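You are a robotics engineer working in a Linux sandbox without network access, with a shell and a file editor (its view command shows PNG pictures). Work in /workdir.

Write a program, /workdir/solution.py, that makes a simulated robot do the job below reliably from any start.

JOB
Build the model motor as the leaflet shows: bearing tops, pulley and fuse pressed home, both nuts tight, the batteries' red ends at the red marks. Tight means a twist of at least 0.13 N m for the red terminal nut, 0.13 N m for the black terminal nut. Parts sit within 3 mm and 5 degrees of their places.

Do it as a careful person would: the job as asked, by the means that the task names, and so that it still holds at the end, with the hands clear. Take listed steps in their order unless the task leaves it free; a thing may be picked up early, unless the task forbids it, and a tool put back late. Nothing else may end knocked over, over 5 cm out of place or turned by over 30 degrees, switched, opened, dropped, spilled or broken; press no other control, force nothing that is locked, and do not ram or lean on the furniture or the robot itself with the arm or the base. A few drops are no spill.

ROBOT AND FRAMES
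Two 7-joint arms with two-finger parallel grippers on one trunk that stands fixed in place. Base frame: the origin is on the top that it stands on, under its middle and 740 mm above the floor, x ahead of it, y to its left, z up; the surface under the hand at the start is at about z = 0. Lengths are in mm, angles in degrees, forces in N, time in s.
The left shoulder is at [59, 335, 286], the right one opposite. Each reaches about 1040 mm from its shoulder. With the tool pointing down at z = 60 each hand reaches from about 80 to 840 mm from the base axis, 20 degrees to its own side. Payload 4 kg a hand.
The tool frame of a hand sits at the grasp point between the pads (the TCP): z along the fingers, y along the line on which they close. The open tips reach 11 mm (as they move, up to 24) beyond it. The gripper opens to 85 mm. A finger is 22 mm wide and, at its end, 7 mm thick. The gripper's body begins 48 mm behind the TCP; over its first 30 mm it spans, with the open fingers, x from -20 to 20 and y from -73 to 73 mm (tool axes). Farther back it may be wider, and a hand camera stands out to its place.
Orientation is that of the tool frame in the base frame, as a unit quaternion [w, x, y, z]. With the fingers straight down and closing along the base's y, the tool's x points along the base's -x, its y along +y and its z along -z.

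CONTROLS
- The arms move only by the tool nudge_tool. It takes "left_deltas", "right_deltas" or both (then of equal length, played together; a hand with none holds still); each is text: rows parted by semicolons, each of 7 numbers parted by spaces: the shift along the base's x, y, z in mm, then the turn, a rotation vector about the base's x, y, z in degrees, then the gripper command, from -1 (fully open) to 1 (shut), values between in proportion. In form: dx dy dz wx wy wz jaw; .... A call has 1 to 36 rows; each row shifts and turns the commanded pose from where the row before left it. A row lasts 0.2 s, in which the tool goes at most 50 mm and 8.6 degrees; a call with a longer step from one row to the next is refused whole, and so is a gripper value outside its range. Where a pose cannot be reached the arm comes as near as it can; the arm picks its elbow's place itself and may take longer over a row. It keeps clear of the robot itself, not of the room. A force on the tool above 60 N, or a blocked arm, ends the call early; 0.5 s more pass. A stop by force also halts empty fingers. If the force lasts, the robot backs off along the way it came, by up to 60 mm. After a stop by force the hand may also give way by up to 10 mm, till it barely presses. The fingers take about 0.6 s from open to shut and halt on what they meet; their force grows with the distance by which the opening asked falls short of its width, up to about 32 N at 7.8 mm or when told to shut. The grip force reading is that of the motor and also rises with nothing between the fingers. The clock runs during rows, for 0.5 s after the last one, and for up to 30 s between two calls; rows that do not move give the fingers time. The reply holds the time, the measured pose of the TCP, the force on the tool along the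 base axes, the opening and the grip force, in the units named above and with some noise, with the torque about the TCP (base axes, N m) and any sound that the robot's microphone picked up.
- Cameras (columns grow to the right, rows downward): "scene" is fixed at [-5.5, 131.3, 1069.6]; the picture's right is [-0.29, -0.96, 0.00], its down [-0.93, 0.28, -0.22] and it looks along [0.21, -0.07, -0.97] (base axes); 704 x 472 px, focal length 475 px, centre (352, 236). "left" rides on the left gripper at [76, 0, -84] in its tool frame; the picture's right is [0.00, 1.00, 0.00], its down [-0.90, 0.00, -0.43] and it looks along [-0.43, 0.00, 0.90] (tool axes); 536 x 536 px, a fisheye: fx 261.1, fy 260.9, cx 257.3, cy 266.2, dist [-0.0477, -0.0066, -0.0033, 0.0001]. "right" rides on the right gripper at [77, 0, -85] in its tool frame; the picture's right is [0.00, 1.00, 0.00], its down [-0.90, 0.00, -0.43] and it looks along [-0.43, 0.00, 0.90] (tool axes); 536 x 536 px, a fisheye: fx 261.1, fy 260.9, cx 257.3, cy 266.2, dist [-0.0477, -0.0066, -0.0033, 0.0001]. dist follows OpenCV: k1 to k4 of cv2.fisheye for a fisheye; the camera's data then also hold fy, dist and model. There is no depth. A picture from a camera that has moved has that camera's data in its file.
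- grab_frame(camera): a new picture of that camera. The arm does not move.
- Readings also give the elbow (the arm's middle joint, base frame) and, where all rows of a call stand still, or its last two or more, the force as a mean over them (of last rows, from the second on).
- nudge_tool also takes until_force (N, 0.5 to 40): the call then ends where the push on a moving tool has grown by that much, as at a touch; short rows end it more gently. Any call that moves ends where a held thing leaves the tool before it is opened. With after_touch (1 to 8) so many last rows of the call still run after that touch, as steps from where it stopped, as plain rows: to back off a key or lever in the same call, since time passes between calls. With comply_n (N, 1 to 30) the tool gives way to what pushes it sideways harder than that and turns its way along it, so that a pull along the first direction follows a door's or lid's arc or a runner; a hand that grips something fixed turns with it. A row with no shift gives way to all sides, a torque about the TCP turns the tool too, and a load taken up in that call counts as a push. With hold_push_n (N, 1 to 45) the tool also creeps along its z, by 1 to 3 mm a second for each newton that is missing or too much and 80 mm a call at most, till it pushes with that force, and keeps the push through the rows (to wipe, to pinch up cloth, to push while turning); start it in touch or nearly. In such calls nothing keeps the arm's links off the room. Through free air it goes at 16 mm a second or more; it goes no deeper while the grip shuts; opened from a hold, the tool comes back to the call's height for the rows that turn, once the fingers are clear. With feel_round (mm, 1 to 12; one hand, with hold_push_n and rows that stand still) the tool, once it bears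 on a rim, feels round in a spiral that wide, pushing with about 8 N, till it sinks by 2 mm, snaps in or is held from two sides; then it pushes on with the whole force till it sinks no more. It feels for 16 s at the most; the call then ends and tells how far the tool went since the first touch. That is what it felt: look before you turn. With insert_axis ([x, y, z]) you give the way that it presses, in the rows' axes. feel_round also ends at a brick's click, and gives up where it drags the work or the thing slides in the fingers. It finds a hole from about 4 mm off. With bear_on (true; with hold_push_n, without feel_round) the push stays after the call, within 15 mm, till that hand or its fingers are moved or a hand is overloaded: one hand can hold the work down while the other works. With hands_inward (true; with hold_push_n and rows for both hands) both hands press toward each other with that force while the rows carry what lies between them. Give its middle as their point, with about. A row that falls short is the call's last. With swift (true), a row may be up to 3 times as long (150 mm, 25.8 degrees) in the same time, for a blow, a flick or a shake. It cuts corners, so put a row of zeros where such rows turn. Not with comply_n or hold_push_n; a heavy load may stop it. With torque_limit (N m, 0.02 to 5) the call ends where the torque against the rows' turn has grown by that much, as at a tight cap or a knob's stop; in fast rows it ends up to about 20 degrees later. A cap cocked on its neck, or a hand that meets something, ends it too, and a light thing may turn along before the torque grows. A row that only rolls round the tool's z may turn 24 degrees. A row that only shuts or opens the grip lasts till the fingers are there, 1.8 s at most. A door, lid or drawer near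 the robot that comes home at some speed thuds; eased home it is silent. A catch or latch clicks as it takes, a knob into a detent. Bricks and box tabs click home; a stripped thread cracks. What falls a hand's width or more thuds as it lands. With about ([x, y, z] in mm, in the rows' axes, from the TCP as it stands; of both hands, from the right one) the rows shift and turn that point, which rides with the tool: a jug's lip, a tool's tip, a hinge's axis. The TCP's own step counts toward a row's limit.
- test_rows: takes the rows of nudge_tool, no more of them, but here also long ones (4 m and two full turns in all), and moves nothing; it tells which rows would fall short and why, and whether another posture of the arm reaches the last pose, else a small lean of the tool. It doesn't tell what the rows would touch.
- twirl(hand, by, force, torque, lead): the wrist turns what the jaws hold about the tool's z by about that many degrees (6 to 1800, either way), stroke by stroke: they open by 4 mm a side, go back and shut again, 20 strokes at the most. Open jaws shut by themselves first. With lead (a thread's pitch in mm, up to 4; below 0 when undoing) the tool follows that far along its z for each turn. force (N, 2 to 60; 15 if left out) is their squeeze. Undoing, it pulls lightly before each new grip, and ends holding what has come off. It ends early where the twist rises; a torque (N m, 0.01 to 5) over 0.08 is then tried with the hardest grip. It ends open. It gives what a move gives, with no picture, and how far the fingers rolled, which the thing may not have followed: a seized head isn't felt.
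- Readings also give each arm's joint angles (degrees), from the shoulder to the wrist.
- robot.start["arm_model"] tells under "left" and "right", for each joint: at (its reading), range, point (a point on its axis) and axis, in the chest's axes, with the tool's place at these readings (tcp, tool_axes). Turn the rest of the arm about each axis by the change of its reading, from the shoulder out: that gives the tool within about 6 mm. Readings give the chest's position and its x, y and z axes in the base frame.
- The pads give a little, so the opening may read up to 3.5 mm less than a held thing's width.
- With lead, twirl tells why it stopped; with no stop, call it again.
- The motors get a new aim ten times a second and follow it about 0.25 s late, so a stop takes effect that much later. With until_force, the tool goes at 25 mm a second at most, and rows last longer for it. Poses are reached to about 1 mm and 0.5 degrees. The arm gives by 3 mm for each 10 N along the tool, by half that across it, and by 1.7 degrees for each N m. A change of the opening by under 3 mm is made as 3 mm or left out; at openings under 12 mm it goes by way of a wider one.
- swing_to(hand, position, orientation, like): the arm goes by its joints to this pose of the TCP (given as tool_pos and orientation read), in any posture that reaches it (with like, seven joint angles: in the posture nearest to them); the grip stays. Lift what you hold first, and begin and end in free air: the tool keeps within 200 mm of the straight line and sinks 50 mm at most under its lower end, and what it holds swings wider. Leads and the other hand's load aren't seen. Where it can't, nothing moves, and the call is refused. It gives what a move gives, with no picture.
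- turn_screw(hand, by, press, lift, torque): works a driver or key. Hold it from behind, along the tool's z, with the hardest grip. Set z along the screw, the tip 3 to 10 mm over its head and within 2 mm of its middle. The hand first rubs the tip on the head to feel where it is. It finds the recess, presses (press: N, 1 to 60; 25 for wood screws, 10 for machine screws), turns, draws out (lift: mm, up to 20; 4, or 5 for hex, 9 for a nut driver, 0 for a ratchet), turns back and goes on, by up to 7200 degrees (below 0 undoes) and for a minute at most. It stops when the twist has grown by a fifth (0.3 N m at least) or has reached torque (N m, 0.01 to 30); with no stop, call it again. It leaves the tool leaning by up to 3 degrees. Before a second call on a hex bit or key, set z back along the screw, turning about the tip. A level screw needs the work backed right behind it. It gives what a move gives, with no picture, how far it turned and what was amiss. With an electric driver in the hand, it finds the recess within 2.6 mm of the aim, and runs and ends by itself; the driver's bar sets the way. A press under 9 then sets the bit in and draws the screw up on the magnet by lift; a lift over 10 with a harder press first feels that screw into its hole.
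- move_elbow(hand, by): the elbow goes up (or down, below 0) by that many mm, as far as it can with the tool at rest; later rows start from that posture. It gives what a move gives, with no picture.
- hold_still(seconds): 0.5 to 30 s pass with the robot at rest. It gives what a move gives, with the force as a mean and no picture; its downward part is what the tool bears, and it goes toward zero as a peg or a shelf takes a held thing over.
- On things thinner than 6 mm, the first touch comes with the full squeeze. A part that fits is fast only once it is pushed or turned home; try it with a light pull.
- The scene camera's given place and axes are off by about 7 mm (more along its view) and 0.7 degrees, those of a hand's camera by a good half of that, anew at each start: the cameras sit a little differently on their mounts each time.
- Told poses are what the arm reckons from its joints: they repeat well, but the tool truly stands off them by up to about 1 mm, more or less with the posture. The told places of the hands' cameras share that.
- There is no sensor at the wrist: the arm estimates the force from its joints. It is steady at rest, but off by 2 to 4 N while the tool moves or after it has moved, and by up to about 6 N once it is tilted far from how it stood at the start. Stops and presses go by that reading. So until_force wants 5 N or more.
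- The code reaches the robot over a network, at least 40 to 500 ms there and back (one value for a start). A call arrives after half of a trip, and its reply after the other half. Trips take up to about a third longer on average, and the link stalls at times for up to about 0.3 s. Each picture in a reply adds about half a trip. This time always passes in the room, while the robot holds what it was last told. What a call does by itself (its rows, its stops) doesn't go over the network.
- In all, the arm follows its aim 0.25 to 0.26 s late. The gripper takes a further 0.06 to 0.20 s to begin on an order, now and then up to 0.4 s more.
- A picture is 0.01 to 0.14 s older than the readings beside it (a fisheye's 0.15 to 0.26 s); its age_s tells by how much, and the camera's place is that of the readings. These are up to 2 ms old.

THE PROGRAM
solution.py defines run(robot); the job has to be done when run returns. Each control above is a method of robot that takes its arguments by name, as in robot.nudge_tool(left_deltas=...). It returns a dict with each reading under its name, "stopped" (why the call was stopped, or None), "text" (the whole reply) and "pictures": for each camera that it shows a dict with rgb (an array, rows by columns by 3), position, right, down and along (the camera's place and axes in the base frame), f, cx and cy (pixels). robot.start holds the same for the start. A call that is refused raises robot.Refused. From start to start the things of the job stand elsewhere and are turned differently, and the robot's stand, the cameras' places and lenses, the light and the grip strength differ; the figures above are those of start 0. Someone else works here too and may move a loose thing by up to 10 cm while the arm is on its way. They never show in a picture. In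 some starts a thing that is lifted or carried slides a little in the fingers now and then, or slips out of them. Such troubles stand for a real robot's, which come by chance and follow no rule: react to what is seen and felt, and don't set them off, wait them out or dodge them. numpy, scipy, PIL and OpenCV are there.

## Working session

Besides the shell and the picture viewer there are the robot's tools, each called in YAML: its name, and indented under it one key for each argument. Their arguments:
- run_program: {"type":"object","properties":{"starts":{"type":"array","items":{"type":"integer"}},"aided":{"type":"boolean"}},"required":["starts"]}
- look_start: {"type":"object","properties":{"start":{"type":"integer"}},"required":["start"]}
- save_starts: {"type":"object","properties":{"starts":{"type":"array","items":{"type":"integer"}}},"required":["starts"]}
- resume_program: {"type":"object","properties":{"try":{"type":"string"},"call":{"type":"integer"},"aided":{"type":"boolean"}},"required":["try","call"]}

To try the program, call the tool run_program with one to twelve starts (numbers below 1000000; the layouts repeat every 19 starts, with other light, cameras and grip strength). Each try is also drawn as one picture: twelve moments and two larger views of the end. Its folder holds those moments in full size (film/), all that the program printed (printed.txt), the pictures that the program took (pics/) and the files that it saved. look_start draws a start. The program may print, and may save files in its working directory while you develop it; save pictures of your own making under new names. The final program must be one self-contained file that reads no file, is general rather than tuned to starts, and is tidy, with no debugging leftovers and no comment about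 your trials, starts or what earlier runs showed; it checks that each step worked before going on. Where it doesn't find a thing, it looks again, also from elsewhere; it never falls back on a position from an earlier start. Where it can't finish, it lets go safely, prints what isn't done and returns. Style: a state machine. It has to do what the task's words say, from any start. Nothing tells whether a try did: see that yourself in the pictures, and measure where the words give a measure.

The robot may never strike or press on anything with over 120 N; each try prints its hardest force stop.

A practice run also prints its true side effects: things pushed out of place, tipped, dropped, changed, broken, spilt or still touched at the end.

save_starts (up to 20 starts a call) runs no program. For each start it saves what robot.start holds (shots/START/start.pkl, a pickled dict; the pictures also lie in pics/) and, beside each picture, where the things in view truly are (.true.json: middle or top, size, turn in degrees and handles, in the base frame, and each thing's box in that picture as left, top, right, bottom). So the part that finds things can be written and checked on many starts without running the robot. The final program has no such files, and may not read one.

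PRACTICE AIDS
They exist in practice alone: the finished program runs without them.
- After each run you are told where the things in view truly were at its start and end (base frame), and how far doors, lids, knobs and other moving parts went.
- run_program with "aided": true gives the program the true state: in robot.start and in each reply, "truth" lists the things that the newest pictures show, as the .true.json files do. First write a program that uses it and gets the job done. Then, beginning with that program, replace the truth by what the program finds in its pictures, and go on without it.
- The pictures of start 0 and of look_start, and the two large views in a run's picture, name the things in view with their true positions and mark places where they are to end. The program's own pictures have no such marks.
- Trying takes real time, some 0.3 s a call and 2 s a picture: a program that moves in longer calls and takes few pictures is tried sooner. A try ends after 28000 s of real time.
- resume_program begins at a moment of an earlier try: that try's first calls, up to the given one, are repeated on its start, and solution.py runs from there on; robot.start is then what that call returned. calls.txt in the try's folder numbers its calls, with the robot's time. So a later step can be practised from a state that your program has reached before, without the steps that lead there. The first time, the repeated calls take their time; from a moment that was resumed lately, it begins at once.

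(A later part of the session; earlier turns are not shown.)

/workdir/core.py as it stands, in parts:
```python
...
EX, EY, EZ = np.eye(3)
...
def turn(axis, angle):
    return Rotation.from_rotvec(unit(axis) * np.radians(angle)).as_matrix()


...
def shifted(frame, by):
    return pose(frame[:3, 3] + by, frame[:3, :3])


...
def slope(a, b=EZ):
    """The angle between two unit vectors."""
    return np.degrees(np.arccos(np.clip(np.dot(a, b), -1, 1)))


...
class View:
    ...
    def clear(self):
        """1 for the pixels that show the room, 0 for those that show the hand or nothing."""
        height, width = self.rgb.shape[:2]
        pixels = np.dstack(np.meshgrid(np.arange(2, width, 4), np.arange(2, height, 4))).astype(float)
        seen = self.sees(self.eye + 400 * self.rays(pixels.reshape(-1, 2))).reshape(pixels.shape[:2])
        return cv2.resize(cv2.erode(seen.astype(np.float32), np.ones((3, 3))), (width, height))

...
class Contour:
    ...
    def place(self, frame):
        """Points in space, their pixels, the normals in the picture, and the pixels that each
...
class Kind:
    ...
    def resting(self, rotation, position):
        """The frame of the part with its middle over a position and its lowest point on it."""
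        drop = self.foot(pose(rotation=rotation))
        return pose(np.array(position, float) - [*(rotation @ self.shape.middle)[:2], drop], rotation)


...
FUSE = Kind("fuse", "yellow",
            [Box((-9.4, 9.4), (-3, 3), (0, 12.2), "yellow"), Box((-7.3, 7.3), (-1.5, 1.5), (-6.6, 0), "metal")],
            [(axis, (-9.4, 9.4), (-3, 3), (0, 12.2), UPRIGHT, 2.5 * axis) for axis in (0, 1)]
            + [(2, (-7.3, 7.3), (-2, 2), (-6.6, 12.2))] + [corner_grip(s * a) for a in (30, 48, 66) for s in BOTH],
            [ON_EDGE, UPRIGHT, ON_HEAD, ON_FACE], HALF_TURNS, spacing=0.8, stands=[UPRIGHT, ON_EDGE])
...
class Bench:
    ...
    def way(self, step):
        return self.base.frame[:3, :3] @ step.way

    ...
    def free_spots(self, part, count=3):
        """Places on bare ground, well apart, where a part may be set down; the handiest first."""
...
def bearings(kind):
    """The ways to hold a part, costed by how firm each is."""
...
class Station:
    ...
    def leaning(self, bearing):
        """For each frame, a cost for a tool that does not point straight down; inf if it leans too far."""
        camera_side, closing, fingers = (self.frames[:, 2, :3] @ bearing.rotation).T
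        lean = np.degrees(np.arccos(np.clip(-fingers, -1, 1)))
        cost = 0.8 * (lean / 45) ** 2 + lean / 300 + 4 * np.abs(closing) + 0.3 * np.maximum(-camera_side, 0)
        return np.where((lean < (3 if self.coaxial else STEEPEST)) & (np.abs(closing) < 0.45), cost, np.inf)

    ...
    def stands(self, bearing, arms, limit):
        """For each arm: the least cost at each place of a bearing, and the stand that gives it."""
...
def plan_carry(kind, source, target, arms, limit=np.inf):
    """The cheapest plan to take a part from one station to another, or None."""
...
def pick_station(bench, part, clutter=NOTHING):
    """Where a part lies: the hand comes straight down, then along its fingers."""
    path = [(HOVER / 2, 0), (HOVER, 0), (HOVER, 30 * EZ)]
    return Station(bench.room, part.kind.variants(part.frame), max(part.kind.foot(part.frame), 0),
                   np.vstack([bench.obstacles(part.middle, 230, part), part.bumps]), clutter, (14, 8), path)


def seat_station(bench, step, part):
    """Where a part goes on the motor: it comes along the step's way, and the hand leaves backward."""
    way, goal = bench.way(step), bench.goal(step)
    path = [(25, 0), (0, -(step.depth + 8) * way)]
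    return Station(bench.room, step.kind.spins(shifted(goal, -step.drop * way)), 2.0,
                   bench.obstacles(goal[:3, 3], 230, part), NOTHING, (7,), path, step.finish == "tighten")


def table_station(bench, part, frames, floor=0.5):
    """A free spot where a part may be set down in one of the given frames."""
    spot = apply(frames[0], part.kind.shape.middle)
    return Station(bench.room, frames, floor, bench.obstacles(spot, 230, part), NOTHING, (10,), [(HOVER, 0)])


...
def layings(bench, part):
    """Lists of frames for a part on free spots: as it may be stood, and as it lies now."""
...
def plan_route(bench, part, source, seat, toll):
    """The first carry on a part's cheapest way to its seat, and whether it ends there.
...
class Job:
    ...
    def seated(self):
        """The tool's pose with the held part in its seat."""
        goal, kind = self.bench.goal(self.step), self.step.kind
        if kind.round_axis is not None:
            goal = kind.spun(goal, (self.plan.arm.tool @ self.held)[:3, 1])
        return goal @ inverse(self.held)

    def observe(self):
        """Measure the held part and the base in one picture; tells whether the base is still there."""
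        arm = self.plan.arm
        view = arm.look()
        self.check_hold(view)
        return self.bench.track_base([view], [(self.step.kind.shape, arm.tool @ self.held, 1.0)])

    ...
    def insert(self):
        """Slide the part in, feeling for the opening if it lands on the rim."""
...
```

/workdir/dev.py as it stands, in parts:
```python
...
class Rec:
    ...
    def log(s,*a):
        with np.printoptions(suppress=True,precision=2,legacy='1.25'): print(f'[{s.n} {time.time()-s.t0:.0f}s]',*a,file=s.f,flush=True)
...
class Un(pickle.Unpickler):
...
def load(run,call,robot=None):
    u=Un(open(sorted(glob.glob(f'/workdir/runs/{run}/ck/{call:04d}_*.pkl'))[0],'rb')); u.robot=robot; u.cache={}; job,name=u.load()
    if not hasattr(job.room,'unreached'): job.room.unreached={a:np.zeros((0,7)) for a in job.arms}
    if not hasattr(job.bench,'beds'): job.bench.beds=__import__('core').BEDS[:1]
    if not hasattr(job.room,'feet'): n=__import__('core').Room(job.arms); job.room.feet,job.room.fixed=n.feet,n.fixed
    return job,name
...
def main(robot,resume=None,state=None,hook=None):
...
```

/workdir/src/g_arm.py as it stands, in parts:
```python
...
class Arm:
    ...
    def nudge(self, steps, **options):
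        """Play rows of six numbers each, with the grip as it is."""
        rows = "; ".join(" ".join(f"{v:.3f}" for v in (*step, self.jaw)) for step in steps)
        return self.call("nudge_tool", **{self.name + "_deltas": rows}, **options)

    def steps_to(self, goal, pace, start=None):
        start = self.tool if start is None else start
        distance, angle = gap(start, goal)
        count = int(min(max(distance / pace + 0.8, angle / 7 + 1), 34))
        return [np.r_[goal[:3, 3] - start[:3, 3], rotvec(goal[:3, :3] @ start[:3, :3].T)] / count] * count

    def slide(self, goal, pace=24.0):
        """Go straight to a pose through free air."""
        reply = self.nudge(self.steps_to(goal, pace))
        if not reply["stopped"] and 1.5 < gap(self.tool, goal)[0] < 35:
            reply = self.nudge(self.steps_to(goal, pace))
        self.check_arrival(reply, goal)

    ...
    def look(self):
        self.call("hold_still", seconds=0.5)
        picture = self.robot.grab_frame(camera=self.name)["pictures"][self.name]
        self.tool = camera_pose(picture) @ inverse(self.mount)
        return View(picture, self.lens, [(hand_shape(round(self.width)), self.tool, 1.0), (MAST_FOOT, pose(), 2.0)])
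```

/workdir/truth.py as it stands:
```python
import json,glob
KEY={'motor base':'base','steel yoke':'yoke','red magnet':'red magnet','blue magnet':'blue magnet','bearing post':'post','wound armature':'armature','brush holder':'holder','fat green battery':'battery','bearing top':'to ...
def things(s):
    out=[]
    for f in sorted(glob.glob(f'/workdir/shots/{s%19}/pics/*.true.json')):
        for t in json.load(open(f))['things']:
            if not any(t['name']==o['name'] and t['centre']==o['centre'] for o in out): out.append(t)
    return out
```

```bash
cd /workdir && cat tmp/zoom.py | head -30; cat dev.py; cat exp.py | head -80
```

```text
from off import *
import dev,json
def load_view(run,call,job):
    f=f'/workdir/runs/{run}/v/{int(call):04d}.png'; p=json.load(open(f.replace('.png','.json')))
    R=RC.setdefault(run,{x[3]:x for x in recs(run) if len(x)>3}); cam=R[int(call)][1]['camera']; arm=[x for x in job.arms if x.name==cam][0]
    return dev.view_from(f,arm.lens,camera_pose(p)@inverse(arm.mount),round(R[int(call)-1][2][cam+'_gripper_width']))
RC={}
def job_at(run,call):
    cks=sorted(int(os.path.basename(f)[:4]) for f in glob.glob(f'/workdir/runs/{run}/ck/*.pkl'))
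    return dev.load(run,min([c for c in cks if c>=call] or cks[-1:]))[0]
if __name__=='__main__':
    run=sys.argv[1]; c=np.array(eval(sys.argv[2]),float); w=float(sys.argv[3]); ims=[]
    for a in sys.argv[4:]:
        call=int(a.rstrip('m')); job=job_at(run,call); v=load_view(run,call,job)
        ims.append(label(crop(v,[b[:2] for b in job.bench.blockers()] if a[-1]=='m' else [],apply(job.bench.base.frame,c),w,450),a))
    save('tmp/a.png',sheet(ims,min(3,len(ims))))
import sys,pickle,time,json,os,glob,traceback,io,zlib
import numpy as np
class Rec:
    """robot wrapper that records every call"""
    def __init__(s,robot,n=0):
        s._r=robot; s.start=robot.start; s.Refused=robot.Refused; s.n=n; s.f=open('log.txt','w'); s.rec=open('rec.pkl','wb'); s.t0=time.time(); s.last=robot.start
        pickle.dump(('start',{},robot.start),s.rec)
    def log(s,*a):
        with np.printoptions(suppress=True,precision=2,legacy='1.25'): print(f'[{s.n} {time.time()-s.t0:.0f}s]',*a,file=s.f,flush=True)
    def __getattr__(s,name):
        if name.startswith('_'): raise AttributeError(name)
        def f(**k):
            try: r=getattr(s._r,name)(**k)
            except s.Refused as e:
                s.log('REFUSED',name,e); pickle.dump((name,k,('refused',str(e))),s.rec); raise
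            s.n+=1
            q=r
            if r.get('pictures'): q=dict(r,pictures={c:dict(p,rgb=None) for c,p in r['pictures'].items()})
            pickle.dump((name,k,q,s.n),s.rec); s.rec.flush(); s.last=r
            return r
        return f
def kinds():
    import core
    return {k.name:k for k in vars(core).values() if isinstance(k,core.Kind)}
class Pk(pickle.Pickler):
    def persistent_id(s,o):
        import core
        if isinstance(o,Rec): return ('robot',)
        if isinstance(o,core.Kind): return ('kind',o.name)
        if isinstance(o,core.Step): return ('step',o.name)
        if isinstance(o,core.View): return ('view',o.file,o.lens,o.blockers[0][1],o.width)
def view_from(file,lens,tool,width):
    import core,cv2
    p=json.load(open(file.replace('.png','.json'))); p['rgb']=cv2.imread(file)[:,:,::-1]
    v=core.View(p,lens,[(core.hand_shape(width),tool,1.0),(core.MAST_FOOT,np.eye(4),2.0)]); v.file=file; v.width=width; return v
class Un(pickle.Unpickler):
    def persistent_load(s,p):
        import core
        if p[0]=='robot': return s.robot
        if p[0]=='kind': return kinds()[p[1]]
        if p[0]=='step': return core.STEP[p[1]]
        if p[1] not in s.cache: s.cache[p[1]]=view_from(*p[1:])
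        return s.cache[p[1]]
def load(run,call,robot=None):
    u=Un(open(sorted(glob.glob(f'/workdir/runs/{run}/ck/{call:04d}_*.pkl'))[0],'rb')); u.robot=robot; u.cache={}; job,name=u.load()
    if not hasattr(job.room,'unreached'): job.room.unreached={a:np.zeros((0,7)) for a in job.arms}
    if not hasattr(job.bench,'beds'): job.bench.beds=__import__('core').BEDS[:1]
    if not hasattr(job.room,'feet'): n=__import__('core').Room(job.arms); job.room.feet,job.room.fixed=n.feet,n.fixed
    return job,name
def nearest(r,kind,point):
    from truth import KEY
    name={'bearing post':'post','brush holder':'holder','bearing top':'top'}.get(kind.name,kind.name)
    ts=[t for t in r.last.get('truth',[]) if KEY.get(t['name'])==name]
    return min(ts,key=lambda t:np.linalg.norm(point-t['centre']),default=None)
def main(robot,resume=None,state=None,hook=None):
    import core
    r=Rec(robot,resume[1] if resume else 0); os.makedirs('ck',exist_ok=True); os.makedirs('v',exist_ok=True); count=[0]
    look=core.Arm.look
    def look2(arm):
        import cv2
        v=look(arm); v.width=round(arm.width); v.file=os.path.abspath(f'v/{r.n:04d}.png'); p=r.last['pictures'][arm.name]
        cv2.imwrite(v.file,np.ascontiguousarray(p['rgb'][:,:,::-1])); json.dump({k:np.asarray(x).tolist() for k,x in p.items() if k!='rgb'},open(v.file.replace('.png','.json'),'w')); return v
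    core.Arm.look=look2
    def trace(*a):
        if a[0]=='state':
            job,st=a[1:]; count[0]+=1
            Pk(open(f'ck/{r.n:04d}_{count[0]:03d}.pkl','wb')).dump((job,st.__name__)); r.log('==',st.__name__,job.step and job.step.name)
            if hook: hook(job,st,r)
        elif a[0]=='read':
            if a[1].get('heard'): r.log('HEARD',a[1]['heard'])
        elif a[0]=='part':
            t=nearest(r,a[1].kind,a[1].middle)
            if t: r.log('  T part err',np.round(a[1].middle-t['centre'],1),'tilt',t['tilt'],round(core.slope(a[1].frame[:3,2])))
        elif a[0]=='inhand':
            job=a[1]; arm=job.plan.arm; k=job.part.kind; m=core.apply(job.held,k.shape.middle); t=nearest(r,k,core.apply(arm.tool,m))
            if t: r.log('  T inhand',np.round(core.apply(core.inverse(arm.tool),t['centre'])-m,1),'tilt',t['tilt'],round(core.slope((arm.tool@job.held)[:3,2])))
        elif a[0]=='aim': pass
        else: r.log(*a)
    core.trace=trace
    try:
        if resume:
            job,name=load(*resume,r)
            for arm in job.arms: arm.read(robot.start) if arm.name+'_tool_pos' in robot.start else None
            st=state(job,r) if state else getattr(job,name)
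        else: job=core.Job(r); st=job.survey
        job.run(st)
    except StopIteration: r.log('stopped by hook')
    except Exception: r.log(traceback.format_exc()); print('EXCEPTION')
def records(run):
    f=open(glob.glob(f'/workdir/runs/{run}*/rec.pkl')[0],'rb'); out=[]
    while True:
        try: out.append(pickle.load(f))
        except (EOFError,pickle.UnpicklingError): return out
import sys; sys.path.insert(0,'/workdir'); import dev, core, numpy as np
from core import *
def pusher(offsets,comp=1.0,force=28,pace=1.2):
    def state(job,r):
        def go():
            arm,step=job.plan.arm,job.step; way=job.bench.way(step); B=job.bench.base.frame[:3,:3]
            job.observe(); job.sounds.clear()
            for off in offsets:
                line=shifted(job.seated(),B[:,:2]@off)
                arm.slide(shifted(line,-way*(step.depth+6)),2)
                arm.probe(line,1.5); a=(arm.tool[:3,3]-job.seated()[:3,3])@B
                z=arm.tool[:3,2]; d=unit(way+comp*z*(z@way))
                rep=arm.nudge(arm.steps_to(shifted(arm.tool,24*d),pace),until_force=force)
                b=(arm.tool[:3,3]-job.seated()[:3,3])@B
                r.log('push',off,'touch',np.round(a,1),'end',np.round(b,1),'F',np.round(np.array(rep[arm.name+'_wrist_force'])@B,1),rep['stopped'][:40] if rep['stopped'] else None,job.sounds,arm.width)
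                arm.look()
                if 'snap' in job.sounds or not job.holds(): break
                arm.slide(shifted(line,-way*(step.depth+6)),2); arm.look()
            raise StopIteration
        return go
    return state
def upright(job,r):
    b=job.bench; part=job.part
    for spot in b.free_spots(part,6):
        job.spot=job.stand_at(table_station(b,part,lying(FUSE,UPRIGHT,spot),-20))
        if job.spot: break
    r.log('spot',job.spot.frame[:3,3])
    return job.set_down
def until(name):
    def hook(job,st,r):
        if job.step.name==name: raise StopIteration
    return hook
def astray(job,r):
    job.held=shifted(job.held,np.array([0,0,0.]))@pose((0,3.2,0))
    return job.insert
def holder(offsets,force=30,rows=10):
    def state(job,r):
        def go():
            arm,step=job.plan.arm,job.step; way=job.bench.way(step); B=job.bench.base.frame[:3,:3]
            job.observe(); job.sounds.clear()
            for off in offsets:
                line=shifted(job.seated(),B[:,:2]@off)
                arm.slide(shifted(line,-way*(step.depth+6)),2)
                arm.probe(line,1.5); a=(arm.tool[:3,3]-job.seated()[:3,3])@B
                rep=arm.nudge([np.zeros(6)]*rows,hold_push_n=force,insert_axis=way.tolist())
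                b=(arm.tool[:3,3]-job.seated()[:3,3])@B
                r.log('push',off,'touch',np.round(a,1),'end',np.round(b,1),'F',np.round(np.array(rep[arm.name+'_wrist_force'])@B,1),job.sounds,arm.width,'\n',rep['text'][:600])
                arm.look(); r.log(np.round((arm.tool[:3,3]-job.seated()[:3,3])@B,1),job.sounds)
                if 'snap' in job.sounds or not job.holds(): break
                arm.slide(shifted(line,-way*(step.depth+6)),2); arm.look()
            raise StopIteration
        return go
    return state
```

```bash
cd /workdir && ls runs/052_start145/ck | awk -F_ '$1>850 && $1<900' | tr '\n' ' '; ls runs/052_start146/ck | awk -F_ '$1>940 && $1<965' | tr '\n' ' '; cat > tmp/h146.py <<'E'
from off import *
import dev, core
job,name=dev.load('052_start146',952)
b=job.bench; part=job.part
print(name, np.round(part.frame,2))
src=pick_station(b,part)
for frames in layings(b,part):
    st=table_station(b,part,frames)
    p=plan_carry(FUSE,src,st,job.arms)
    print(np.round(frames[0][2,:3]),np.round(frames[0][:2,3]),p and round(p.cost,2))
frames=layings(b,part)[3]; st=table_station(b,part,frames); print(np.round(frames[0][2,:3]))
for be in bearings(FUSE):
    a,c=src.leaning(be).min(),st.leaning(be).min()
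    if np.isfinite(a+c):
        t=st.stands(be,job.arms,np.inf); s=src.stands(be,job.arms,np.inf)
        print(np.round(be.rotation[:,1],1),np.round(be.rotation[:,2],2),len(be.costs),round(be.costs.min(),2),round(a,2),round(c,2),[(k.name,np.isfinite(v[0]).sum()) for k,v in t.items()],[(k.name,np.isfinite(v[0]).sum()) for k,v in s.items()])
E
./py tmp/h146.py
```

```text
0856_150.pkl 0856_151.pkl 0862_152.pkl 0862_153.pkl 0869_154.pkl 0878_155.pkl 0884_156.pkl 0952_166.pkl 0952_167.pkl 0958_168.pkl prepare [[ 1.000e+00 -9.000e-02 -0.000e+00  4.217e+02]
 [-9.000e-02 -1.000e+00 -0.000e+00 -2.890e+00]
 [-0.000e+00  0.000e+00 -1.000e+00  1.236e+01]
 [ 0.000e+00  0.000e+00  0.000e+00  1.000e+00]]
[0. 0. 1.] [423. -67.] None
[0. 0. 1.] [156.  59.] None
[0. 0. 1.] [144. -88.] None
[0. 1. 0.] [423. -64.] None
[0. 1. 0.] [156.  62.] None
[0. 1. 0.] [144. -85.] None
[-0.  0. -1.] [423. -67.] 1.01
[-0.  0. -1.] [156.  59.] 1.01
[-0.  0. -1.] [144. -88.] 1.01
[0. 1. 0.]
[-1.  0.  0.] [ 0.   -0.92  0.38] 249 0.6 2.3 0.27 [('left', np.int64(19)), ('right', np.int64(19))] []
[-1.  0.  0.] [ 0.   -0.87  0.5 ] 244 0.6 1.88 0.46 [('left', np.int64(17)), ('right', np.int64(17))] []
[-1.  0.  0.] [ 0.   -0.79  0.61] 244 0.6 1.5 0.68 [('left', np.int64(14)), ('right', np.int64(14))] []
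[-1.  0.  0.] [ 0.   -0.71  0.71] 244 0.6 1.16 0.95 [('left', np.int64(13)), ('right', np.int64(13))] [('left', np.int64(74)), ('right', np.int64(74))]
[-1.  0.  0.] [ 0.   -0.61  0.79] 246 0.6 0.86 1.26 [('left', np.int64(13)), ('right', np.int64(13))] [('left', np.int64(84)), ('right', np.int64(84))]
[-1.  0.  0.] [ 0.   -0.5   0.87] 250 0.6 0.61 1.62 [('left', np.int64(12)), ('right', np.int64(12))] [('left', np.int64(100)), ('right', np.int64(100))]
[-1.  0.  0.] [ 0.   -0.38  0.92] 255 0.6 0.39 2.02 [] [('left', np.int64(124)), ('right', np.int64(124))]
[-1.  0.  0.] [0.   0.38 0.92] 255 0.6 0.28 2.3 [] [('left', np.int64(124)), ('right', np.int64(124))]
[-1.  0.  0.] [0.   0.5  0.87] 250 0.6 0.46 1.88 [] [('left', np.int64(100)), ('right', np.int64(100))]
[-1.  0.  0.] [0.   0.61 0.79] 246 0.6 0.68 1.5 [] [('left', np.int64(84)), ('right', np.int64(84))]
[-1.  0.  0.] [0.   0.71 0.71] 244 0.6 0.95 1.16 [('left', np.int64(13)), ('right', np.int64(13))] [('left', np.int64(74)), ('right', np.int64(74))]
[-1.  0.  0.] [0.   0.79 0.61] 244 0.6 1.26 0.86 [('left', np.int64(14)), ('right', np.int64(14))] [('left', np.int64(71))]
[-1.  0.  0.] [0.   0.87 0.5 ] 244 0.6 1.62 0.61 [('left', np.int64(17)), ('right', np.int64(17))] [('left', np.int64(71))]
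[-1.  0.  0.] [0.   0.92 0.38] 249 0.6 2.02 0.39 [('left', np.int64(19)), ('right', np.int64(19))] [('left', np.int64(6))]
[1. 0. 0.] [0.   0.92 0.38] 249 0.6 2.3 0.28 [('left', np.int64(19)), ('right', np.int64(19))] []
[1. 0. 0.] [0.   0.87 0.5 ] 244 0.6 1.88 0.46 [('left', np.int64(17)), ('right', np.int64(17))] []
[1. 0. 0.] [0.   0.79 0.61] 244 0.6 1.5 0.68 [('left', np.int64(14)), ('right', np.int64(14))] []
[1. 0. 0.] [0.   0.71 0.71] 244 0.6 1.16 0.95 [('left', np.int64(13)), ('right', np.int64(13))] [('left', np.int64(74)), ('right', np.int64(74))]
[1. 0. 0.] [0.   0.61 0.79] 246 0.6 0.86 1.26 [('left', np.int64(13)), ('right', np.int64(13))] [('left', np.int64(84)), ('right', np.int64(84))]
[1. 0. 0.] [0.   0.5  0.87] 250 0.6 0.61 1.62 [('left', np.int64(12)), ('right', np.int64(12))] [('left', np.int64(100)), ('right', np.int64(100))]
[1. 0. 0.] [0.   0.38 0.92] 255 0.6 0.39 2.03 [] [('left', np.int64(124)), ('right', np.int64(124))]
[1. 0. 0.] [ 0.   -0.38  0.92] 255 0.6 0.28 2.3 [] [('left', np.int64(124)), ('right', np.int64(124))]
[1. 0. 0.] [ 0.   -0.5   0.87] 250 0.6 0.46 1.88 [] [('left', np.int64(100)), ('right', np.int64(100))]
[1. 0. 0.] [ 0.   -0.61  0.79] 246 0.6 0.68 1.5 [] [('left', np.int64(84)), ('right', np.int64(84))]
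[1. 0. 0.] [ 0.   -0.71  0.71] 244 0.6 0.95 1.16 [('left', np.int64(13)), ('right', np.int64(13))] [('left', np.int64(74)), ('right', np.int64(74))]
[1. 0. 0.] [ 0.   -0.79  0.61] 244 0.6 1.26 0.86 [('left', np.int64(14)), ('right', np.int64(14))] [('left', np.int64(71))]
[1. 0. 0.] [ 0.   -0.87  0.5 ] 244 0.6 1.62 0.61 [('left', np.int64(17)), ('right', np.int64(17))] [('left', np.int64(71))]
[1. 0. 0.] [ 0.   -0.92  0.38] 249 0.6 2.02 0.39 [('left', np.int64(19)), ('right', np.int64(19))] [('left', np.int64(6))]
```

```bash
cd /workdir && cat src/i_bench.py
```

```text
# ---------------------------------------------------------------------------
# What is known of the things on the table, and the looks that keep it up to date
# ---------------------------------------------------------------------------

CLUTTER_HEIGHT, SEATED = 12.0, 2.6
LOOKING = [downward(yaw, lean) for yaw in range(0, 360, 30) for lean in (0, 12, 30)]
ALL_ROUND = [downward(yaw, lean) @ turn(EX, roll) for yaw in range(0, 360, 30)
             for lean, roll in ((0, 0), (12, 0), (35, 0), (10, 25), (10, -25))]

# Where a part may lie, the likeliest first: whether over the base, about how high, and whether on other things.
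BEDS = [(False, FLOOR, False), (True, PLATE + 2, False), (False, 12, True), (True, 32, True)]


def around(point, reach, cell=3):
    return Grid(np.asarray(point) - reach, np.asarray(point) + reach, cell)


def level(frame):
    return pose((*frame[:2, 3], 0), turn(EZ, heading(frame[:3, 0])))


class Bench:
    """The base with what is built on it, the loose parts, and the other things in the way."""

    def __init__(self, room):
        self.room = room
        self.base, self.loose, self.built = None, [], {}
        self.views, self.decoys, self.beds = [], [], BEDS[:1]
        self.ground = Grid((-30, -1000), (640, 760), 3)
        self.rough = np.ones(self.ground.size, bool)
        self.fixtures = NOTHING

    def placed(self, step):
        return Part(step.kind, self.base.frame @ self.built[step.name])

    def goal(self, step):
        """The frame that a step's part is to have, given how the part that takes it stands."""
        seat = step.seat
        if step.host in self.built:
            change = self.built[step.host] @ inverse(STEP[step.host].seat)
            seat = pose((*apply(change, seat[:3, 3])[:2], seat[2, 3]), level(change)[:3, :3] @ seat[:3, :3])
        return self.base.frame @ seat

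    def way(self, step):
        return self.base.frame[:3, :3] @ step.way

    def is_pinned(self, step):
        """Whether a later step's part has been built over the seat of this one."""
        lifted = Part(step.kind, shifted(self.goal(step), 8 * EZ))
        return any(self.placed(later).share_in(lifted) > 0
                   for later in STEPS[STEPS.index(step) + 1:] if later.name in self.built)

    def things(self, but=None):
        """The base and all parts; but may name one of them, or a step, to be left out."""
        return ([thing for thing in (self.base, *self.loose) if thing is not None and thing is not but]
                + [self.placed(step) for step in STEPS if step.name in self.built and step is not but])

    def blockers(self, but=None):
        return [thing.blocker for thing in self.things(but)]

    def missing(self):
        wanted = [step.kind for step in STEPS if step.name not in self.built]
        for part in self.loose:
            if part.kind in wanted:
                wanted.remove(part.kind)
        return wanted

    def obstacles(self, point, reach, but=None):
        """Points on all solid things that a hand working at a point could meet."""
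        points = np.vstack([self.fixtures, self.room.feet] + [thing.cloud for thing in self.things(but)])
        distances = np.linalg.norm(points - point, axis=1)
        points = points[(distances < reach) & (points[:, 2] > 0.2 * distances - 10)]
        points = points[np.argsort(-points[:, 2])]
        return points[np.unique(np.round(points / 2).astype(int) @ (1 << 24, 1 << 12, 1), return_index=True)[1]]

    def clutter(self, view, point):
        """Points on the rims, nests and cloths that a view shows round a point."""
        points = around(point, 60, 1.5).points(CLUTTER_HEIGHT - 4).reshape(-1, 3)
        points = points[sample(view.roughness, view.project(points)) > 0.06]
        behind = view.at_height(view.project(points), TABLE)
        points = points[view.sees(behind, [(thing.kind.shape, thing.frame, 2.5) for thing in self.things()])]
        return np.vstack([points * (1, 1, 0) + EZ * z for z in (CLUTTER_HEIGHT - 5, CLUTTER_HEIGHT)])

    def on_table(self, point):
        return self.room.leeway(point) > 0 and np.hypot(*(self.room.fixed[:, :2] - point[:2]).T).min() > 35

    def on_base(self, point):
        return (np.abs(apply(inverse(self.base.frame), point))[:2] < BASE.shape.high[:2]).all()

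    def floor_at(self, point):
        return PLATE + 2 if self.on_base(point) else FLOOR

    # Looking

    def look_at(self, point, distance, arms=None, rotations=LOOKING, unlike=(), others=None):
        """Take a picture of a point with an empty hand, if possible from another side than the
        given views and not from behind the others; None if no hand can."""
        point = np.asarray(point, float)
        obstacles = self.obstacles(point, 400)
        options = []
        for arm in (arm for arm in arms or self.room.arms if not len(arm.load)):
            for cost, tool, joints in self.room.viewpoints(arm, point, distance, rotations):
                camera = tool @ arm.mount
                turned = min((gap(camera, v.camera)[1] for v in unlike), default=0)
                aside = min((slope(unit(camera[:3, 3] - point), unit(v.eye - point)) for v in unlike), default=0)
                cost += self.room.is_parked(arm) - min(turned, 70) / 15 - min(aside, 25) / 7
                cost += 5 * any(shape.hides(*(apply(inverse(frame), p) for p in (camera[:3, 3], [point])), 3)[0]
                                for shape, frame, _ in others or ())
                options.append((cost, arm, tool, joints))
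        options.sort(key=lambda option: option[0])
        clear = (o for o in options if hand_clearance(o[2], FULL_OPENING, obstacles) > 15)
        for _, arm, tool, joints in itertools.islice(clear, 5):
            with suppress(Refusal):
                self.room.rise(arm)
                arm.open_to(FULL_OPENING)
                self.room.travel(arm, tool, joints)
                return arm.look()
        return None

    def look_twice(self, point, distance=170, earlier=(), others=None):
        """Pictures of a point from two more sides, added to the earlier ones."""
        views = list(earlier)
        for _ in range(2):
            views += filter(None, [self.look_at(point, distance, unlike=views, others=others)])
        if not views:
            raise Refusal("no camera can be brought there")
        return views

    def sweep(self, places, distance=260):
        """Add pictures of those of the places that are on the table to the views."""
        for x, y in places:
            if self.room.sides[0] + 110 < y < self.room.sides[1] - 110:
                self.views = self.views[-27:] + list(filter(None, [self.look_at((x, y, 0), distance)]))

    # The base

    def find_base(self, views):
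        """Search the views, one at a time, for the base; tells whether it was found."""
        grid, found = Grid((60, -600), (540, 600), 8), []
        for place in itertools.islice(filter(self.on_table, spots(BASE, views, grid, TABLE)), 3):
            for view in best_views(views, place, 80, 2):
                found += [locate_base(view, frame) for frame in guesses(BASE, [view], place, TABLE)]
        trace('find_base', [(round(f.support, 2), np.round(f.frame[:3, 3])) for f in found])
        best = max(found, key=lambda f: f.support, default=None)
        if best is None or best.support < 0.35:
            return False
        self.base = Part(BASE, level(best.frame))
        return True

    def track_base(self, views, others=()):
        """Refit the base in new views; tells whether it still stands about where it did."""
        others = [*others, *self.blockers(self.base)]
        for doubt in (2.5, 8):
            found = fit(BASE.shape, self.base.frame, views, (doubt, doubt, 1, 0.3, 0.3, doubt),
                        reaches(views, self.base.middle, doubt), others, level(self.base.frame))
            trace('base', round(found.support, 2), np.round(found.frame[:3, 3] - self.base.frame[:3, 3], 2), round(found.frame[2, 3], 1))
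            if found.support > (0.4 if gap(found.frame, self.base.frame)[0] < 1.5 else 0.5):
                self.base.frame = found.frame
                return True
        return False

    def regain_base(self):
        """Find the base again after it has been moved."""
        views = self.look_twice(self.base.middle, 260)
        if not (self.find_base(views) and self.track_base(self.look_twice(self.base.middle, 200))):
            raise Trouble("the base is not to be seen")

    def calibrate(self, arm):
        """Learn how an arm's camera sits by looking at the base from several sides."""
        views = []
        for _ in range(9):
            view = self.look_at(apply(self.base.frame, EZ * PLATE), 185, [arm], ALL_ROUND, views)
            if view is None:
                continue
            before = self.base.frame
            if locate_base(view, before).support < 0.4 and self.find_base([view]):
                if gap(before, self.base.frame)[0] > 8:
                    views, self.views = [], []
            views.append(view)
            frame = calibrate(arm.lens, views, self.base.frame) if len(views) >= 5 else None
            if frame is not None:
                self.base.frame, arm.calibrated = frame, True
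                self.views += views
                return
        raise Trouble(f"the {arm.name} camera could not be calibrated on the base")

    # The loose parts

    def is_mistaken(self, part, views):
        """Whether another kind of its colour explains better what the views show of a part."""
        kinds = {step.kind for step in STEPS if step.kind.colour == part.kind.colour} - {part.kind}
        rivals = (identify(kind, views, part.middle, self.floor_at(part.middle), self.blockers()) for kind in kinds)
        return any(rival.score > part.score and rival.overlaps(part) for rival in filter(None, rivals))

    def select(self, found, views):
        """The best of some finds that are missing parts and leave room for each other."""
        wanted, taken = self.missing(), []
        for part in sorted(found, key=lambda p: -p.score):
            if part.kind in wanted and not any(map(part.overlaps, taken)) and not self.is_mistaken(part, views):
                wanted.remove(part.kind)
                taken.append(part)
        return taken

    def search(self, views, grid, leads=()):
        """The missing parts that the views show on a grid, or where some leads lie."""
        wanted, found, taken = self.missing(), [], []
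        for on_base, floor, askew in self.beds:
            known = self.things(self.base if on_base else None)
            for kind in dict.fromkeys(wanted):
                barred = [decoy for decoy in self.decoys if decoy.kind is kind]
                barred += [thing for thing in known if not askew or kind.colour in thing.kind.shape.colours]
                places = [lead.middle for lead in leads if lead.kind is kind] + list(spots(kind, views, grid, floor))
                found += candidates(kind, wanted.count(kind), views,
                                    filter(self.on_base if on_base else self.on_table, places),
                                    barred, [thing.blocker for thing in known], floor, askew)
            taken = self.select(found, views)
            trace('search', floor, [(p.kind.name, round(p.score, 2), np.round(p.middle)) for p in taken if len(self.beds) > 1])
            if any(part.score >= SURE for part in taken):
                break
        return taken

    def seek(self):
        """Search the views for the parts that are still missing."""
        while self.missing() and self.views:
            found = self.search(self.views, self.ground)
            self.loose += found
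            if not found:
                break

    def examine(self, part):
        """Look closely at a doubtful part from two sides, and keep what is found there."""
        self.loose.remove(part)
        with suppress(Refusal):
            views = self.look_twice(part.middle)
            for thing in self.search(views, around(part.middle, 130), [part]):
                if np.linalg.norm(thing.middle - part.middle) < 25 and thing.score > 0.5:
                    thing.score = max(thing.score, SURE)
                if thing.score >= SURE:
                    self.loose.append(thing)
        if not any(thing.overlaps(part) for thing in self.loose):
            self.decoys.append(part)

    def map_ground(self):
        """Note where the table is not known to be bare, and the stands that the armature lies on."""
        rough, weights = self.ground.mosaic(self.views, 3, lambda v: np.float32(v.roughness > 0.035))
        table = self.ground.mosaic(self.views, 0, lambda v: v.likeness("table"))[0]
        self.rough = (rough > 0.25) | (weights < 0.02) | (table < 0.4)
        for part in self.loose:
            if part.kind is ARMATURE and ARMATURE.foot(part.frame) > 7:
                self.fixtures = apply(pose(part.frame[:3, 3], level(part.frame)[:3, :3]), STANDS.cloud)

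    def free_spots(self, part, count=3):
        """Places on bare ground, well apart, where a part may be set down; the handiest first."""
        taken = self.rough.copy()
        for points in [self.fixtures] + [thing.cloud for thing in self.things()]:
            taken[self.ground.cells(points)] = True
        room = cv2.distanceTransform(np.uint8(~taken), cv2.DIST_L2, 5) * self.ground.cell - part.kind.shape.radius
        points = self.ground.points(TABLE)
        remoteness = np.hypot(points[..., 0] - 300, 0.4 * points[..., 1])
        merit = np.where(room > 8, np.minimum(room, 45) - remoteness / 6, -np.inf)
        found = []
        while len(found) < count and np.isfinite(merit.max()):
            found.append(points.reshape(-1, 3)[merit.argmax()])
            merit[np.linalg.norm(points - found[-1], axis=2) < 130] = -np.inf
        return found

    # The built parts

    def check(self, step, views, last_seen, finished):
        """Measure a part that should be in its seat; gives whether it is, and the best fit.

        A part that is not yet finished may stand short of its seat. The fits start in the seat, where the
        part was last seen, short of the seat, and caught on the rim on each side."""
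        kind, way, others = step.kind, self.way(step), self.blockers(step)
        goal = self.goal(step)
        last_seen, slack = kind.nearest(last_seen, goal), 0.0 if finished else max(step.depth - 2, 6)
        marks, basis, widths = corners(kind.shape.low, kind.shape.high), self.base.frame[:3, :3], (5, 3, 2, 1.5)
        on_rims = [pose(goal[:3, 3] + 4 * side - 2 * way, turn(np.cross(side, EZ), lean) @ goal[:3, :3])
                   for axis, lean in zip(basis.T, (7, 4)) for side in (axis, -axis)]
        starts = [(1.0, last_seen), (1.0, shifted(goal, -4 * way))] + [(0.92, start) for start in on_rims]

        def error(frame):
            misses = apply(kind.nearest(frame, goal), marks) - apply(goal, marks)
            return np.linalg.norm(misses + way * np.clip(-misses.mean(0) @ way, 0, slack), axis=1).max()
        fits = [(1.15, fit(kind.shape, goal, views, (0.6, 0.6, 0.15, 0.3, 0.3, 1), widths, others, basis=basis))]
        for trust, start in starts:
            found = fit(kind.shape, start, views, (2, 2, 2, 2, 2, 3), widths, others, basis=basis)
            if (found.frame - goal)[:3] @ (*kind.shape.middle, 1) @ way < 1.5:
                fits.append((trust, found))
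        best = max(fits, key=lambda f: f[0] * f[1].support)[1]
        trace('check', step.name, [(round(f.support, 2), round(float(error(f.frame)), 1)) for _, f in fits], np.round(apply(inverse(self.base.frame), kind.nearest(best.frame, goal)[:3, 3]) - step.seat[:3, 3], 1))
        seated = is_borne_out(best) and error(best.frame) < SEATED
        if seated:
            self.built[step.name] = inverse(self.base.frame) @ kind.nearest(best.frame, goal)
        return seated, best
```

```bash
cd /workdir && cat off.py | head -40; cat tmp/replan.py; ls tmp/*.py | tr '\n' ' '
```

```text
"""offline helpers"""
import sys,glob,pickle,time,os; sys.path.insert(0,'/workdir')
from core import *
import core
from dev import records
from truth import things,KEY
RUNS=[os.path.basename(d) for d in sorted(glob.glob('/workdir/runs/009_*')+glob.glob('/workdir/runs/010_*'))]
KINDS={'yoke':YOKE,'red magnet':RED_MAGNET,'blue magnet':BLUE_MAGNET,'post':POST,'armature':ARMATURE,'holder':HOLDER,'battery':BATTERY,'top':TOP,'pulley':PULLEY,'red nut':RED_NUT,'black nut':BLACK_NUT}
def recs(run):
    f=open(f'/workdir/runs/{run}/rec.pkl','rb'); out=[]
    while True:
        try: out.append(pickle.load(f))
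        except (EOFError,pickle.UnpicklingError): return out
def views(run,with_start=False):
    R=recs(run); st=R[0][2]; lens={n:Lens() for n in ('left','right','scene')}; out=[]; last=st
    mount={n:inverse(tool_pose(st,n))@camera_pose(st['pictures'][n]) for n in ('left','right')}
    for i,(name,k,r) in enumerate(R):
        if not isinstance(r,dict): continue
        if 'left_gripper_width' in r: last=r
        if name=='start' and not with_start: continue
        for cam,p in (r.get('pictures') or {}).items():
            if cam=='scene': v=View(p,lens[cam])
            else: v=View(p,lens[cam],[(hand_shape(round(last[cam+'_gripper_width'])),camera_pose(p)@inverse(mount[cam]),1.0)])
            v.name=cam; v.call=i; out.append(v)
    return out
def true_frame(t):
    if t['name']=='motor base': return pose((*t['centre'][:2],0),turn(EZ,t['yaw']))
    k=KINDS[KEY[t['name']]]; R=turn(EZ,t['yaw'])
    return pose(np.array(t['centre'])-R@k.shape.middle,R)
def save(n,im): cv2.imwrite(n,np.ascontiguousarray(np.clip(im,0,255).astype(np.uint8)[:,:,::-1]))
def crop(v,items,centre,w=60,n=240):
    """zoomed picture round a point with outlines of (shape,frame) items"""
    c=v.project(np.array(centre,float)); half=w/2*v.focal[0]/np.linalg.norm(np.array(centre)-v.eye); s=n/2/half
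    M=np.array([[s,0,n/2-s*c[0]],[0,s,n/2-s*c[1]]]); im=cv2.warpAffine(v.image,M,(n,n),flags=cv2.INTER_CUBIC).clip(0,255).astype(np.uint8)
    for j,(shape,frame) in enumerate(items):
        p=Contour(shape,frame,v).point
        if len(p):
            for q in (v.project(apply(frame,p))-c)*s+n/2: cv2.circle(im,(int(q[0]*16),int(q[1]*16)),10,[(255,0,255),(0,255,255),(255,255,0)][j%3],-1,cv2.LINE_AA,4)
    return im
def sheet(ims,cols):
from zoom import *
import re
M=MAST_FOOT.cloud
for d in sys.argv[1:]:
    run=os.path.basename(d.rstrip('/')); seen=set(); files=sorted(glob.glob(d+'/ck/*.pkl'))
    for f0,f in zip(files,files[1:]):
        u=dev.Un(open(f,'rb')); u.robot=None; u.cache={}; 
        vf=dev.view_from; dev.view_from=lambda *a:None
        job,name=u.load(); dev.view_from=vf
        if name!='approach': continue
        p=job.plan; near=min(hand_clearance(backed(s.frame@p.grasp,b),round(p.width),M) for s in (p.pick,p.place) for b in (0,25,45))
        if near>8 or (job.step.name,job.regrasps[job.step.name]) in seen: continue
        seen.add((job.step.name,job.regrasps[job.step.name]))
        n=Room(job.arms); job.room.feet,job.room.fixed=n.feet,n.fixed; b=job.bench; part=job.part; t=time.time()
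        q,direct=plan_route(b,part,pick_station(b,part),seat_station(b,job.step,part),0.8+job.regrasps[job.step.name])
        L=lambda p:[round(slope(-(s.frame@p.grasp)[:3,2])) for s in (p.pick,p.place)]
        print(run,job.step.name,'near',round(near),'old',round(p.cost,2),L(p),job.spot is None,'new',q and (round(q.cost,2),L(q)),direct,round(time.time()-t),'s',flush=True)
tmp/an1.py tmp/an2.py tmp/basefit.py tmp/c134.py tmp/c134b.py tmp/cal.py tmp/cal0.py tmp/calls.py tmp/ck.py tmp/ck2.py tmp/ck3.py tmp/col.py tmp/colp.py tmp/d_view_old.py tmp/det.py tmp/drops.py tmp/e1.py tmp/e10.py tmp/e11.py tmp/e12.py tmp/e13.py tmp/e14.py tmp/e15.py tmp/e16.py tmp/e2.py tmp/e3.py tmp/e4.py tmp/e5.py tmp/e6.py tmp/e7.py tmp/e8.py tmp/e9.py tmp/exp_fuse.py tmp/f129.py tmp/fb.py tmp/final_v1.py tmp/ft.py tmp/ft2.py tmp/fu.py tmp/fz.py tmp/fz2.py tmp/g1.py tmp/g2.py tmp/h146.py tmp/hold.py tmp/hold2.py tmp/hold3.py tmp/j.py tmp/k1.py tmp/lint.py tmp/lk.py tmp/mast.py tmp/mast2.py tmp/n155.py tmp/n155b.py tmp/n155c.py tmp/n155d.py tmp/odd.py tmp/oh.py tmp/partfit.py tmp/partfit2.py tmp/pf.py tmp/ph.py tmp/pin.py tmp/plan.py tmp/plugs.py tmp/plugs2.py tmp/pr.py tmp/ps.py tmp/pul.py tmp/q1.py tmp/q2.py tmp/r86.py tmp/ref.py tmp/ref2.py tmp/ref3.py tmp/ref4.py tmp/rej.py tmp/replan.py tmp/room.py tmp/rot.py tmp/s1.py tmp/sc.py tmp/scan.py tmp/slips.py tmp/st.py tmp/sw.py tmp/sw2.py tmp/sw3.py tmp/sw4.py tmp/sweep.py tmp/t1.py tmp/t85.py tmp/td.py tmp/tone.py tmp/tone2.py tmp/tops.py tmp/vs.py tmp/wb.py tmp/x.py tmp/y116.py tmp/y116b.py tmp/y116c.py tmp/y91.py tmp/z1.py tmp/zb.py tmp/zerr.py tmp/zerr2.py tmp/zoom.py tmp/zw.py 
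```

```bash
cd /workdir && cat > tmp/chain.py <<'E'
from off import *
import dev
run=sys.argv[1]; only=sys.argv[2:]; seen=set(); rng=np.random.default_rng(int(run[-3:]))
dev.view_from=lambda *a:None
for f in sorted(glob.glob(f'/workdir/runs/{run}/ck/*.pkl')):
    u=dev.Un(open(f,'rb')); u.robot=None; u.cache={}; job,name=u.load()
    if name!='prepare' or job.step.kind in seen or job.step.name in('blue magnet','black nut'): continue
    seen.add(job.step.kind); b=job.bench; part=job.part; k=part.kind
    if only and k.name not in only: continue
    spot=b.free_spots(part)[1]
    for rest in k.rests:
        part.frame=k.resting(turn(EZ,rng.uniform(0,360))@rest,spot); t=time.time(); s=''
        for n in range(5):
            p,direct=plan_route(b,part,pick_station(b,part),seat_station(b,job.step,part),0.8+n)
            if p is None: s+=' NONE'; break
            s+=' %.1f%s->%s'%(p.cost,[round(slope(-(e.frame@p.grasp)[:3,2])) for e in (p.pick,p.place)],'SEAT' if direct else np.round(p.place.frame[2,:3]).astype(int))
            if direct: break
            part.frame=p.place.frame
        print(k.name,np.round(rest[2],1)+0,s,'' if direct and p else '!!!!!',round(time.time()-t),'s',flush=True)
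E
(./py tmp/chain.py 052_start142 > tmp/chain142.txt 2>&1 &) ; sleep 5
cat >> exp.py <<'E'
def scan(offsets,force=6.0):
    def state(job,r):
        def go():
            arm,step=job.plan.arm,job.step; way=job.bench.way(step); B=job.bench.base.frame[:3,:3]
            job.observe(); job.sounds.clear()
            for off in offsets:
                line=shifted(job.seated(),B[:,:2]@off)
                arm.slide(shifted(line,-way*(step.depth+4)),2)
                rep=arm.nudge(arm.steps_to(line,1.2),until_force=force); a=(arm.tool[:3,3]-job.seated()[:3,3])@B
                f=np.round(np.array(rep[arm.name+'_wrist_force'])@B,1)
                rep=arm.nudge([np.zeros(6)]*4,hold_push_n=8,insert_axis=way.tolist())
                b=(arm.tool[:3,3]-job.seated()[:3,3])@B
                r.log('scan',off,'touch',np.round(a,1),f,'8N',np.round(b,1),'F',np.round(np.array(rep[arm.name+'_wrist_force'])@B,1),job.sounds,arm.width)
                arm.slide(shifted(arm.tool,-way*6),2); arm.look()
            raise StopIteration
        return go
    return state
E
cat > solution.py <<'E'
import sys; sys.path.insert(0,'/workdir'); import dev, exp
def run(robot): dev.main(robot, resume=('052_start145',884), state=exp.scan([(0,y) for y in (0,-0.7,0.7,-1.4,1.4,-2.1,2.1,-2.8,2.8,0)]))
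E
```

```text
(no output)
```

resume_program:
  try: "052_start145"
  call: 884
  aided: true

```text
start 145: the program ran to its end; ended at 2028 s after 74 calls; force stops 0; side effects: mt fuse is still touched; picture: runs/053_start145/film.png
truly, at the start (base frame, mm): motor base middle [281.0, 60.0, 34.0], turned 14.0 degrees; steel yoke middle [444.0, 279.0, 28.0], turned -3.0 degrees; red magnet middle [397.0, 429.0, 20.0], turned 64.0 degrees; blue magnet middle [313.0, 278.0, 20.0], turned -39.0 degrees; bearing post middle [382.0, 291.0, 31.0], turned -36.0 degrees; bearing post middle [390.0, -113.0, 31.0], turned 8.0 degrees; wound armature middle [443.0, -182.0, 29.0], turned -96.0 degrees; brush holder middle [446.0, -51.0, 8.0], turned -125.0 degrees; brush holder middle [283.0, -165.0, 29.0], turned -90.0 degrees; fat green battery middle [246.0, 360.0, 18.0], turned -92.0 degrees; fat green battery middle [153.0, 425.0, 13.0], turned 113.0 degrees; bearing top middle [318.0, 372.0, 11.0], turned 179.0 degrees; bearing top middle [374.0, -174.0, 11.0], turned -93.0 degrees; orange pulley middle [361.0, -269.0, 12.0], turned -106.0 degrees; red terminal nut middle [310.0, -225.0, 12.0], turned -90.0 degrees; black terminal nut middle [168.0, -197.0, 7.0], turned 69.0 degrees
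truly, at the end (base frame, mm): motor base middle [280.0, 61.0, 34.0], turned 14.0 degrees; steel yoke middle [251.0, 81.0, 37.0], turned -166.0 degrees; red magnet middle [243.0, 108.0, 58.0], turned -166.0 degrees; blue magnet middle [258.0, 54.0, 58.0], turned 14.0 degrees; bearing post middle [334.0, 101.0, 41.0], turned 14.0 degrees; bearing post middle [214.0, 71.0, 41.0], turned -166.0 degrees; wound armature middle [280.0, 88.0, 58.0], turned 6.0 degrees; brush holder middle [311.0, 68.0, 38.0], turned -166.0 degrees; brush holder middle [298.0, 120.0, 38.0], turned 14.0 degrees; fat green battery middle [246.0, 360.0, 18.0], turned -92.0 degrees; fat green battery middle [153.0, 425.0, 13.0], turned 113.0 degrees; bearing top middle [334.0, 101.0, 68.0], turned 14.0 degrees; bearing top middle [214.0, 71.0, 68.0], turned -166.0 degrees; orange pulley middle [350.0, 106.0, 58.0], turned -76.0 degrees; red terminal nut middle [296.0, 129.0, 69.0], turned -167.0 degrees; black terminal nut middle [313.0, 59.0, 69.0], turned -53.0 degrees
```

```bash
cd /workdir; cat runs/053_start145/log.txt | cut -c1-200; cat tmp/chain142.txt
```

```text
[884 0s] == go fuse
[886 2s] hold 0.76 0.47 0.28 0.20 -0.0
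[886 2s] base 0.57 [ 1.03 -0.79  0.36] 1.0
[889 7s] scan (0, 0) touch [-0.1 -1.1  6.3] [-0.4  1.4  1.9] 8N [-0.1 -1.3  6.1] F [-1.   1.8  9.7] [] 18.6
[897 16s] scan (0, -0.7) touch [-0.2 -0.5  6. ] [-0.1  1.3  1.4] 8N [-0.  -0.7  5.9] F [-0.5  1.7  8.8] [] 18.6
[905 25s] scan (0, 0.7) touch [-0.2  1.5  5.4] [0.7 0.3 3.9] 8N [-0.1  1.4  4.9] F [0.4 0.3 8.1] [] 18.6
[912 32s] scan (0, -1.4) touch [ 0.5 -2.3  6.2] [-0.5  1.4  2.4] 8N [ 0.6 -2.4  6.1] F [-0.9  2.   8.9] [] 18.6
[919 40s] scan (0, 1.4) touch [-0.   1.5  4.1] [-0.6  0.9  1.9] 8N [0.  1.2 3.8] F [-1.   1.1  8.2] [] 18.6
[926 48s] scan (0, -2.1) touch [ 0.4 -2.   6.1] [0.9 0.1 1.3] 8N [ 0.5 -2.2  6.1] F [-0.1  1.1  7.5] [] 18.6
[933 56s] scan (0, 2.1) touch [0.3 1.2 4.8] [ 0.3 -0.1  2.8] 8N [0.4 1.  4.5] F [-1.2  0.1  8. ] [] 18.6
[940 64s] scan (0, -2.8) touch [ 0.8 -3.4  6.1] [0.2 0.2 1.9] 8N [ 0.8 -3.6  6. ] F [-0.4  1.   9.4] [] 18.6
[947 72s] scan (0, 2.8) touch [0.1 2.6 5.1] [-0.4  0.4  3.1] 8N [0.3 2.3 4.2] F [-1.2  0.7  8.4] [] 18.6
[954 79s] scan (0, 0) touch [ 0.5 -0.4  6.3] [-0.2  0.2  3.2] 8N [ 0.5 -0.5  6.2] F [-0.7  1.2  7.8] [] 18.6
[958 82s] stopped by hook
yoke [0. 0. 1.]  0.7[0, 0]->SEAT  1 s
yoke [-1.  0.  0.]  3.0[52, 38]->SEAT  0 s
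yoke [0. 1. 0.]  4.8[22, 68]->[0 0 1] 0.7[0, 0]->SEAT  6 s
yoke [ 0.  0. -1.]  3.3[52, 38]->[-1  0  0] 2.9[45, 45]->SEAT  2 s
red magnet [0. 0. 1.]  0.8[0, 0]->SEAT  1 s
red magnet [0. 1. 0.]  3.7[52, 37]->SEAT  11 s
red magnet [-1.  0.  0.]  2.5[45, 45]->[ 0  0 -1] 0.8[0, 0]->SEAT  6 s
bearing post [0. 0. 1.]  0.3[0, 0]->SEAT  1 s
bearing post [-1.  0.  0.]  4.5[22, 68]->[0 0 1] 0.3[0, 0]->SEAT  11 s
bearing post [0. 1. 0.]  2.6[45, 45]->[0 0 1] 0.3[0, 0]->SEAT  2 s
armature [0. 0. 1.]  1.5[7, 7]->SEAT  0 s
armature [-0.1  0.   1. ]  1.4[1, 8]->SEAT  0 s
bearing top [0. 0. 1.]  1.4[0, 0]->SEAT  1 s
bearing top [-1.  0.  0.]  5.4[60, 30]->SEAT  25 s
pulley [0. 0. 1.]  3.7[53, 38]->SEAT  10 s
pulley [-1.  0.  0.]  1.1[0, 0]->SEAT  1 s
brush holder [0. 0. 1.]  0.4[0, 0]->SEAT  0 s
brush holder [-1.  0.  0.]  4.4[52, 38]->[0 0 1] 0.4[0, 0]->SEAT  2 s
brush holder [1. 0. 0.]  3.0[30, 60]->[0 0 1] 0.4[0, 0]->SEAT  3 s
brush holder [0. 1. 0.]  0.5[0, 0]->[0 1 0] 3.0[60, 30]->[0 0 1] 0.4[0, 0]->SEAT  15 s
brush holder [ 0.  -0.9  0.4]  1.9[50, 15]->SEAT  0 s
brush holder [ 0.  0. -1.]  0.4[0, 0]->[ 0  0 -1] 2.7[45, 45]->[-1  0  0] 0.5[0, 0]->[-1  0  0] 3.4[60, 30]->[0 0 1] 0.4[0, 0]->SEAT  18 s
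red nut [0. 0. 1.]  1.1[0, 0]->SEAT  1 s
red nut [-1.  0.  0.]  4.8[30, 60]->[0 0 1] 1.1[0, 0]->SEAT  9 s
red nut [-0.7  0.   0.7]  2.6[45, 0]->SEAT  0 s
red nut [-0.7  0.  -0.7]  2.2[22, 23]->[-1  0  0] 4.5[60, 30]->[0 0 1] 1.1[0, 0]->SEAT  29 s
red nut [ 0.  0. -1.]  5.8[30, 60]->[-1  0  0] 4.8[30, 60]->[0 0 1] 1.1[0, 0]->SEAT  34 s
fuse [0. 1. 0.]  5.4[30, 60]->[0 0 1] 1.5[0, 0]->SEAT  16 s
fuse [0. 0. 1.]  1.3[0, 0]->SEAT  0 s
fuse [ 0.  0. -1.]  1.1[0, 0]->[ 0  0 -1] 1.0[0, 0]->[ 0  0 -1] 1.0[0, 0]->[ 0  0 -1] 1.0[0, 0]->[ 0  0 -1] 1.0[0, 0]->[ 0  0 -1] !!!!! 202 s
fuse [-1.  0.  0.]  5.6[37, 52]->[0 0 1] 1.3[0, 0]->SEAT  20 s
battery [0. 0. 1.]  1.8[0, 0]->SEAT  2 s
battery [1. 0. 0.]  2.7[45, 45]->[0 0 1] 1.8[0, 0]->SEAT  26 s
```

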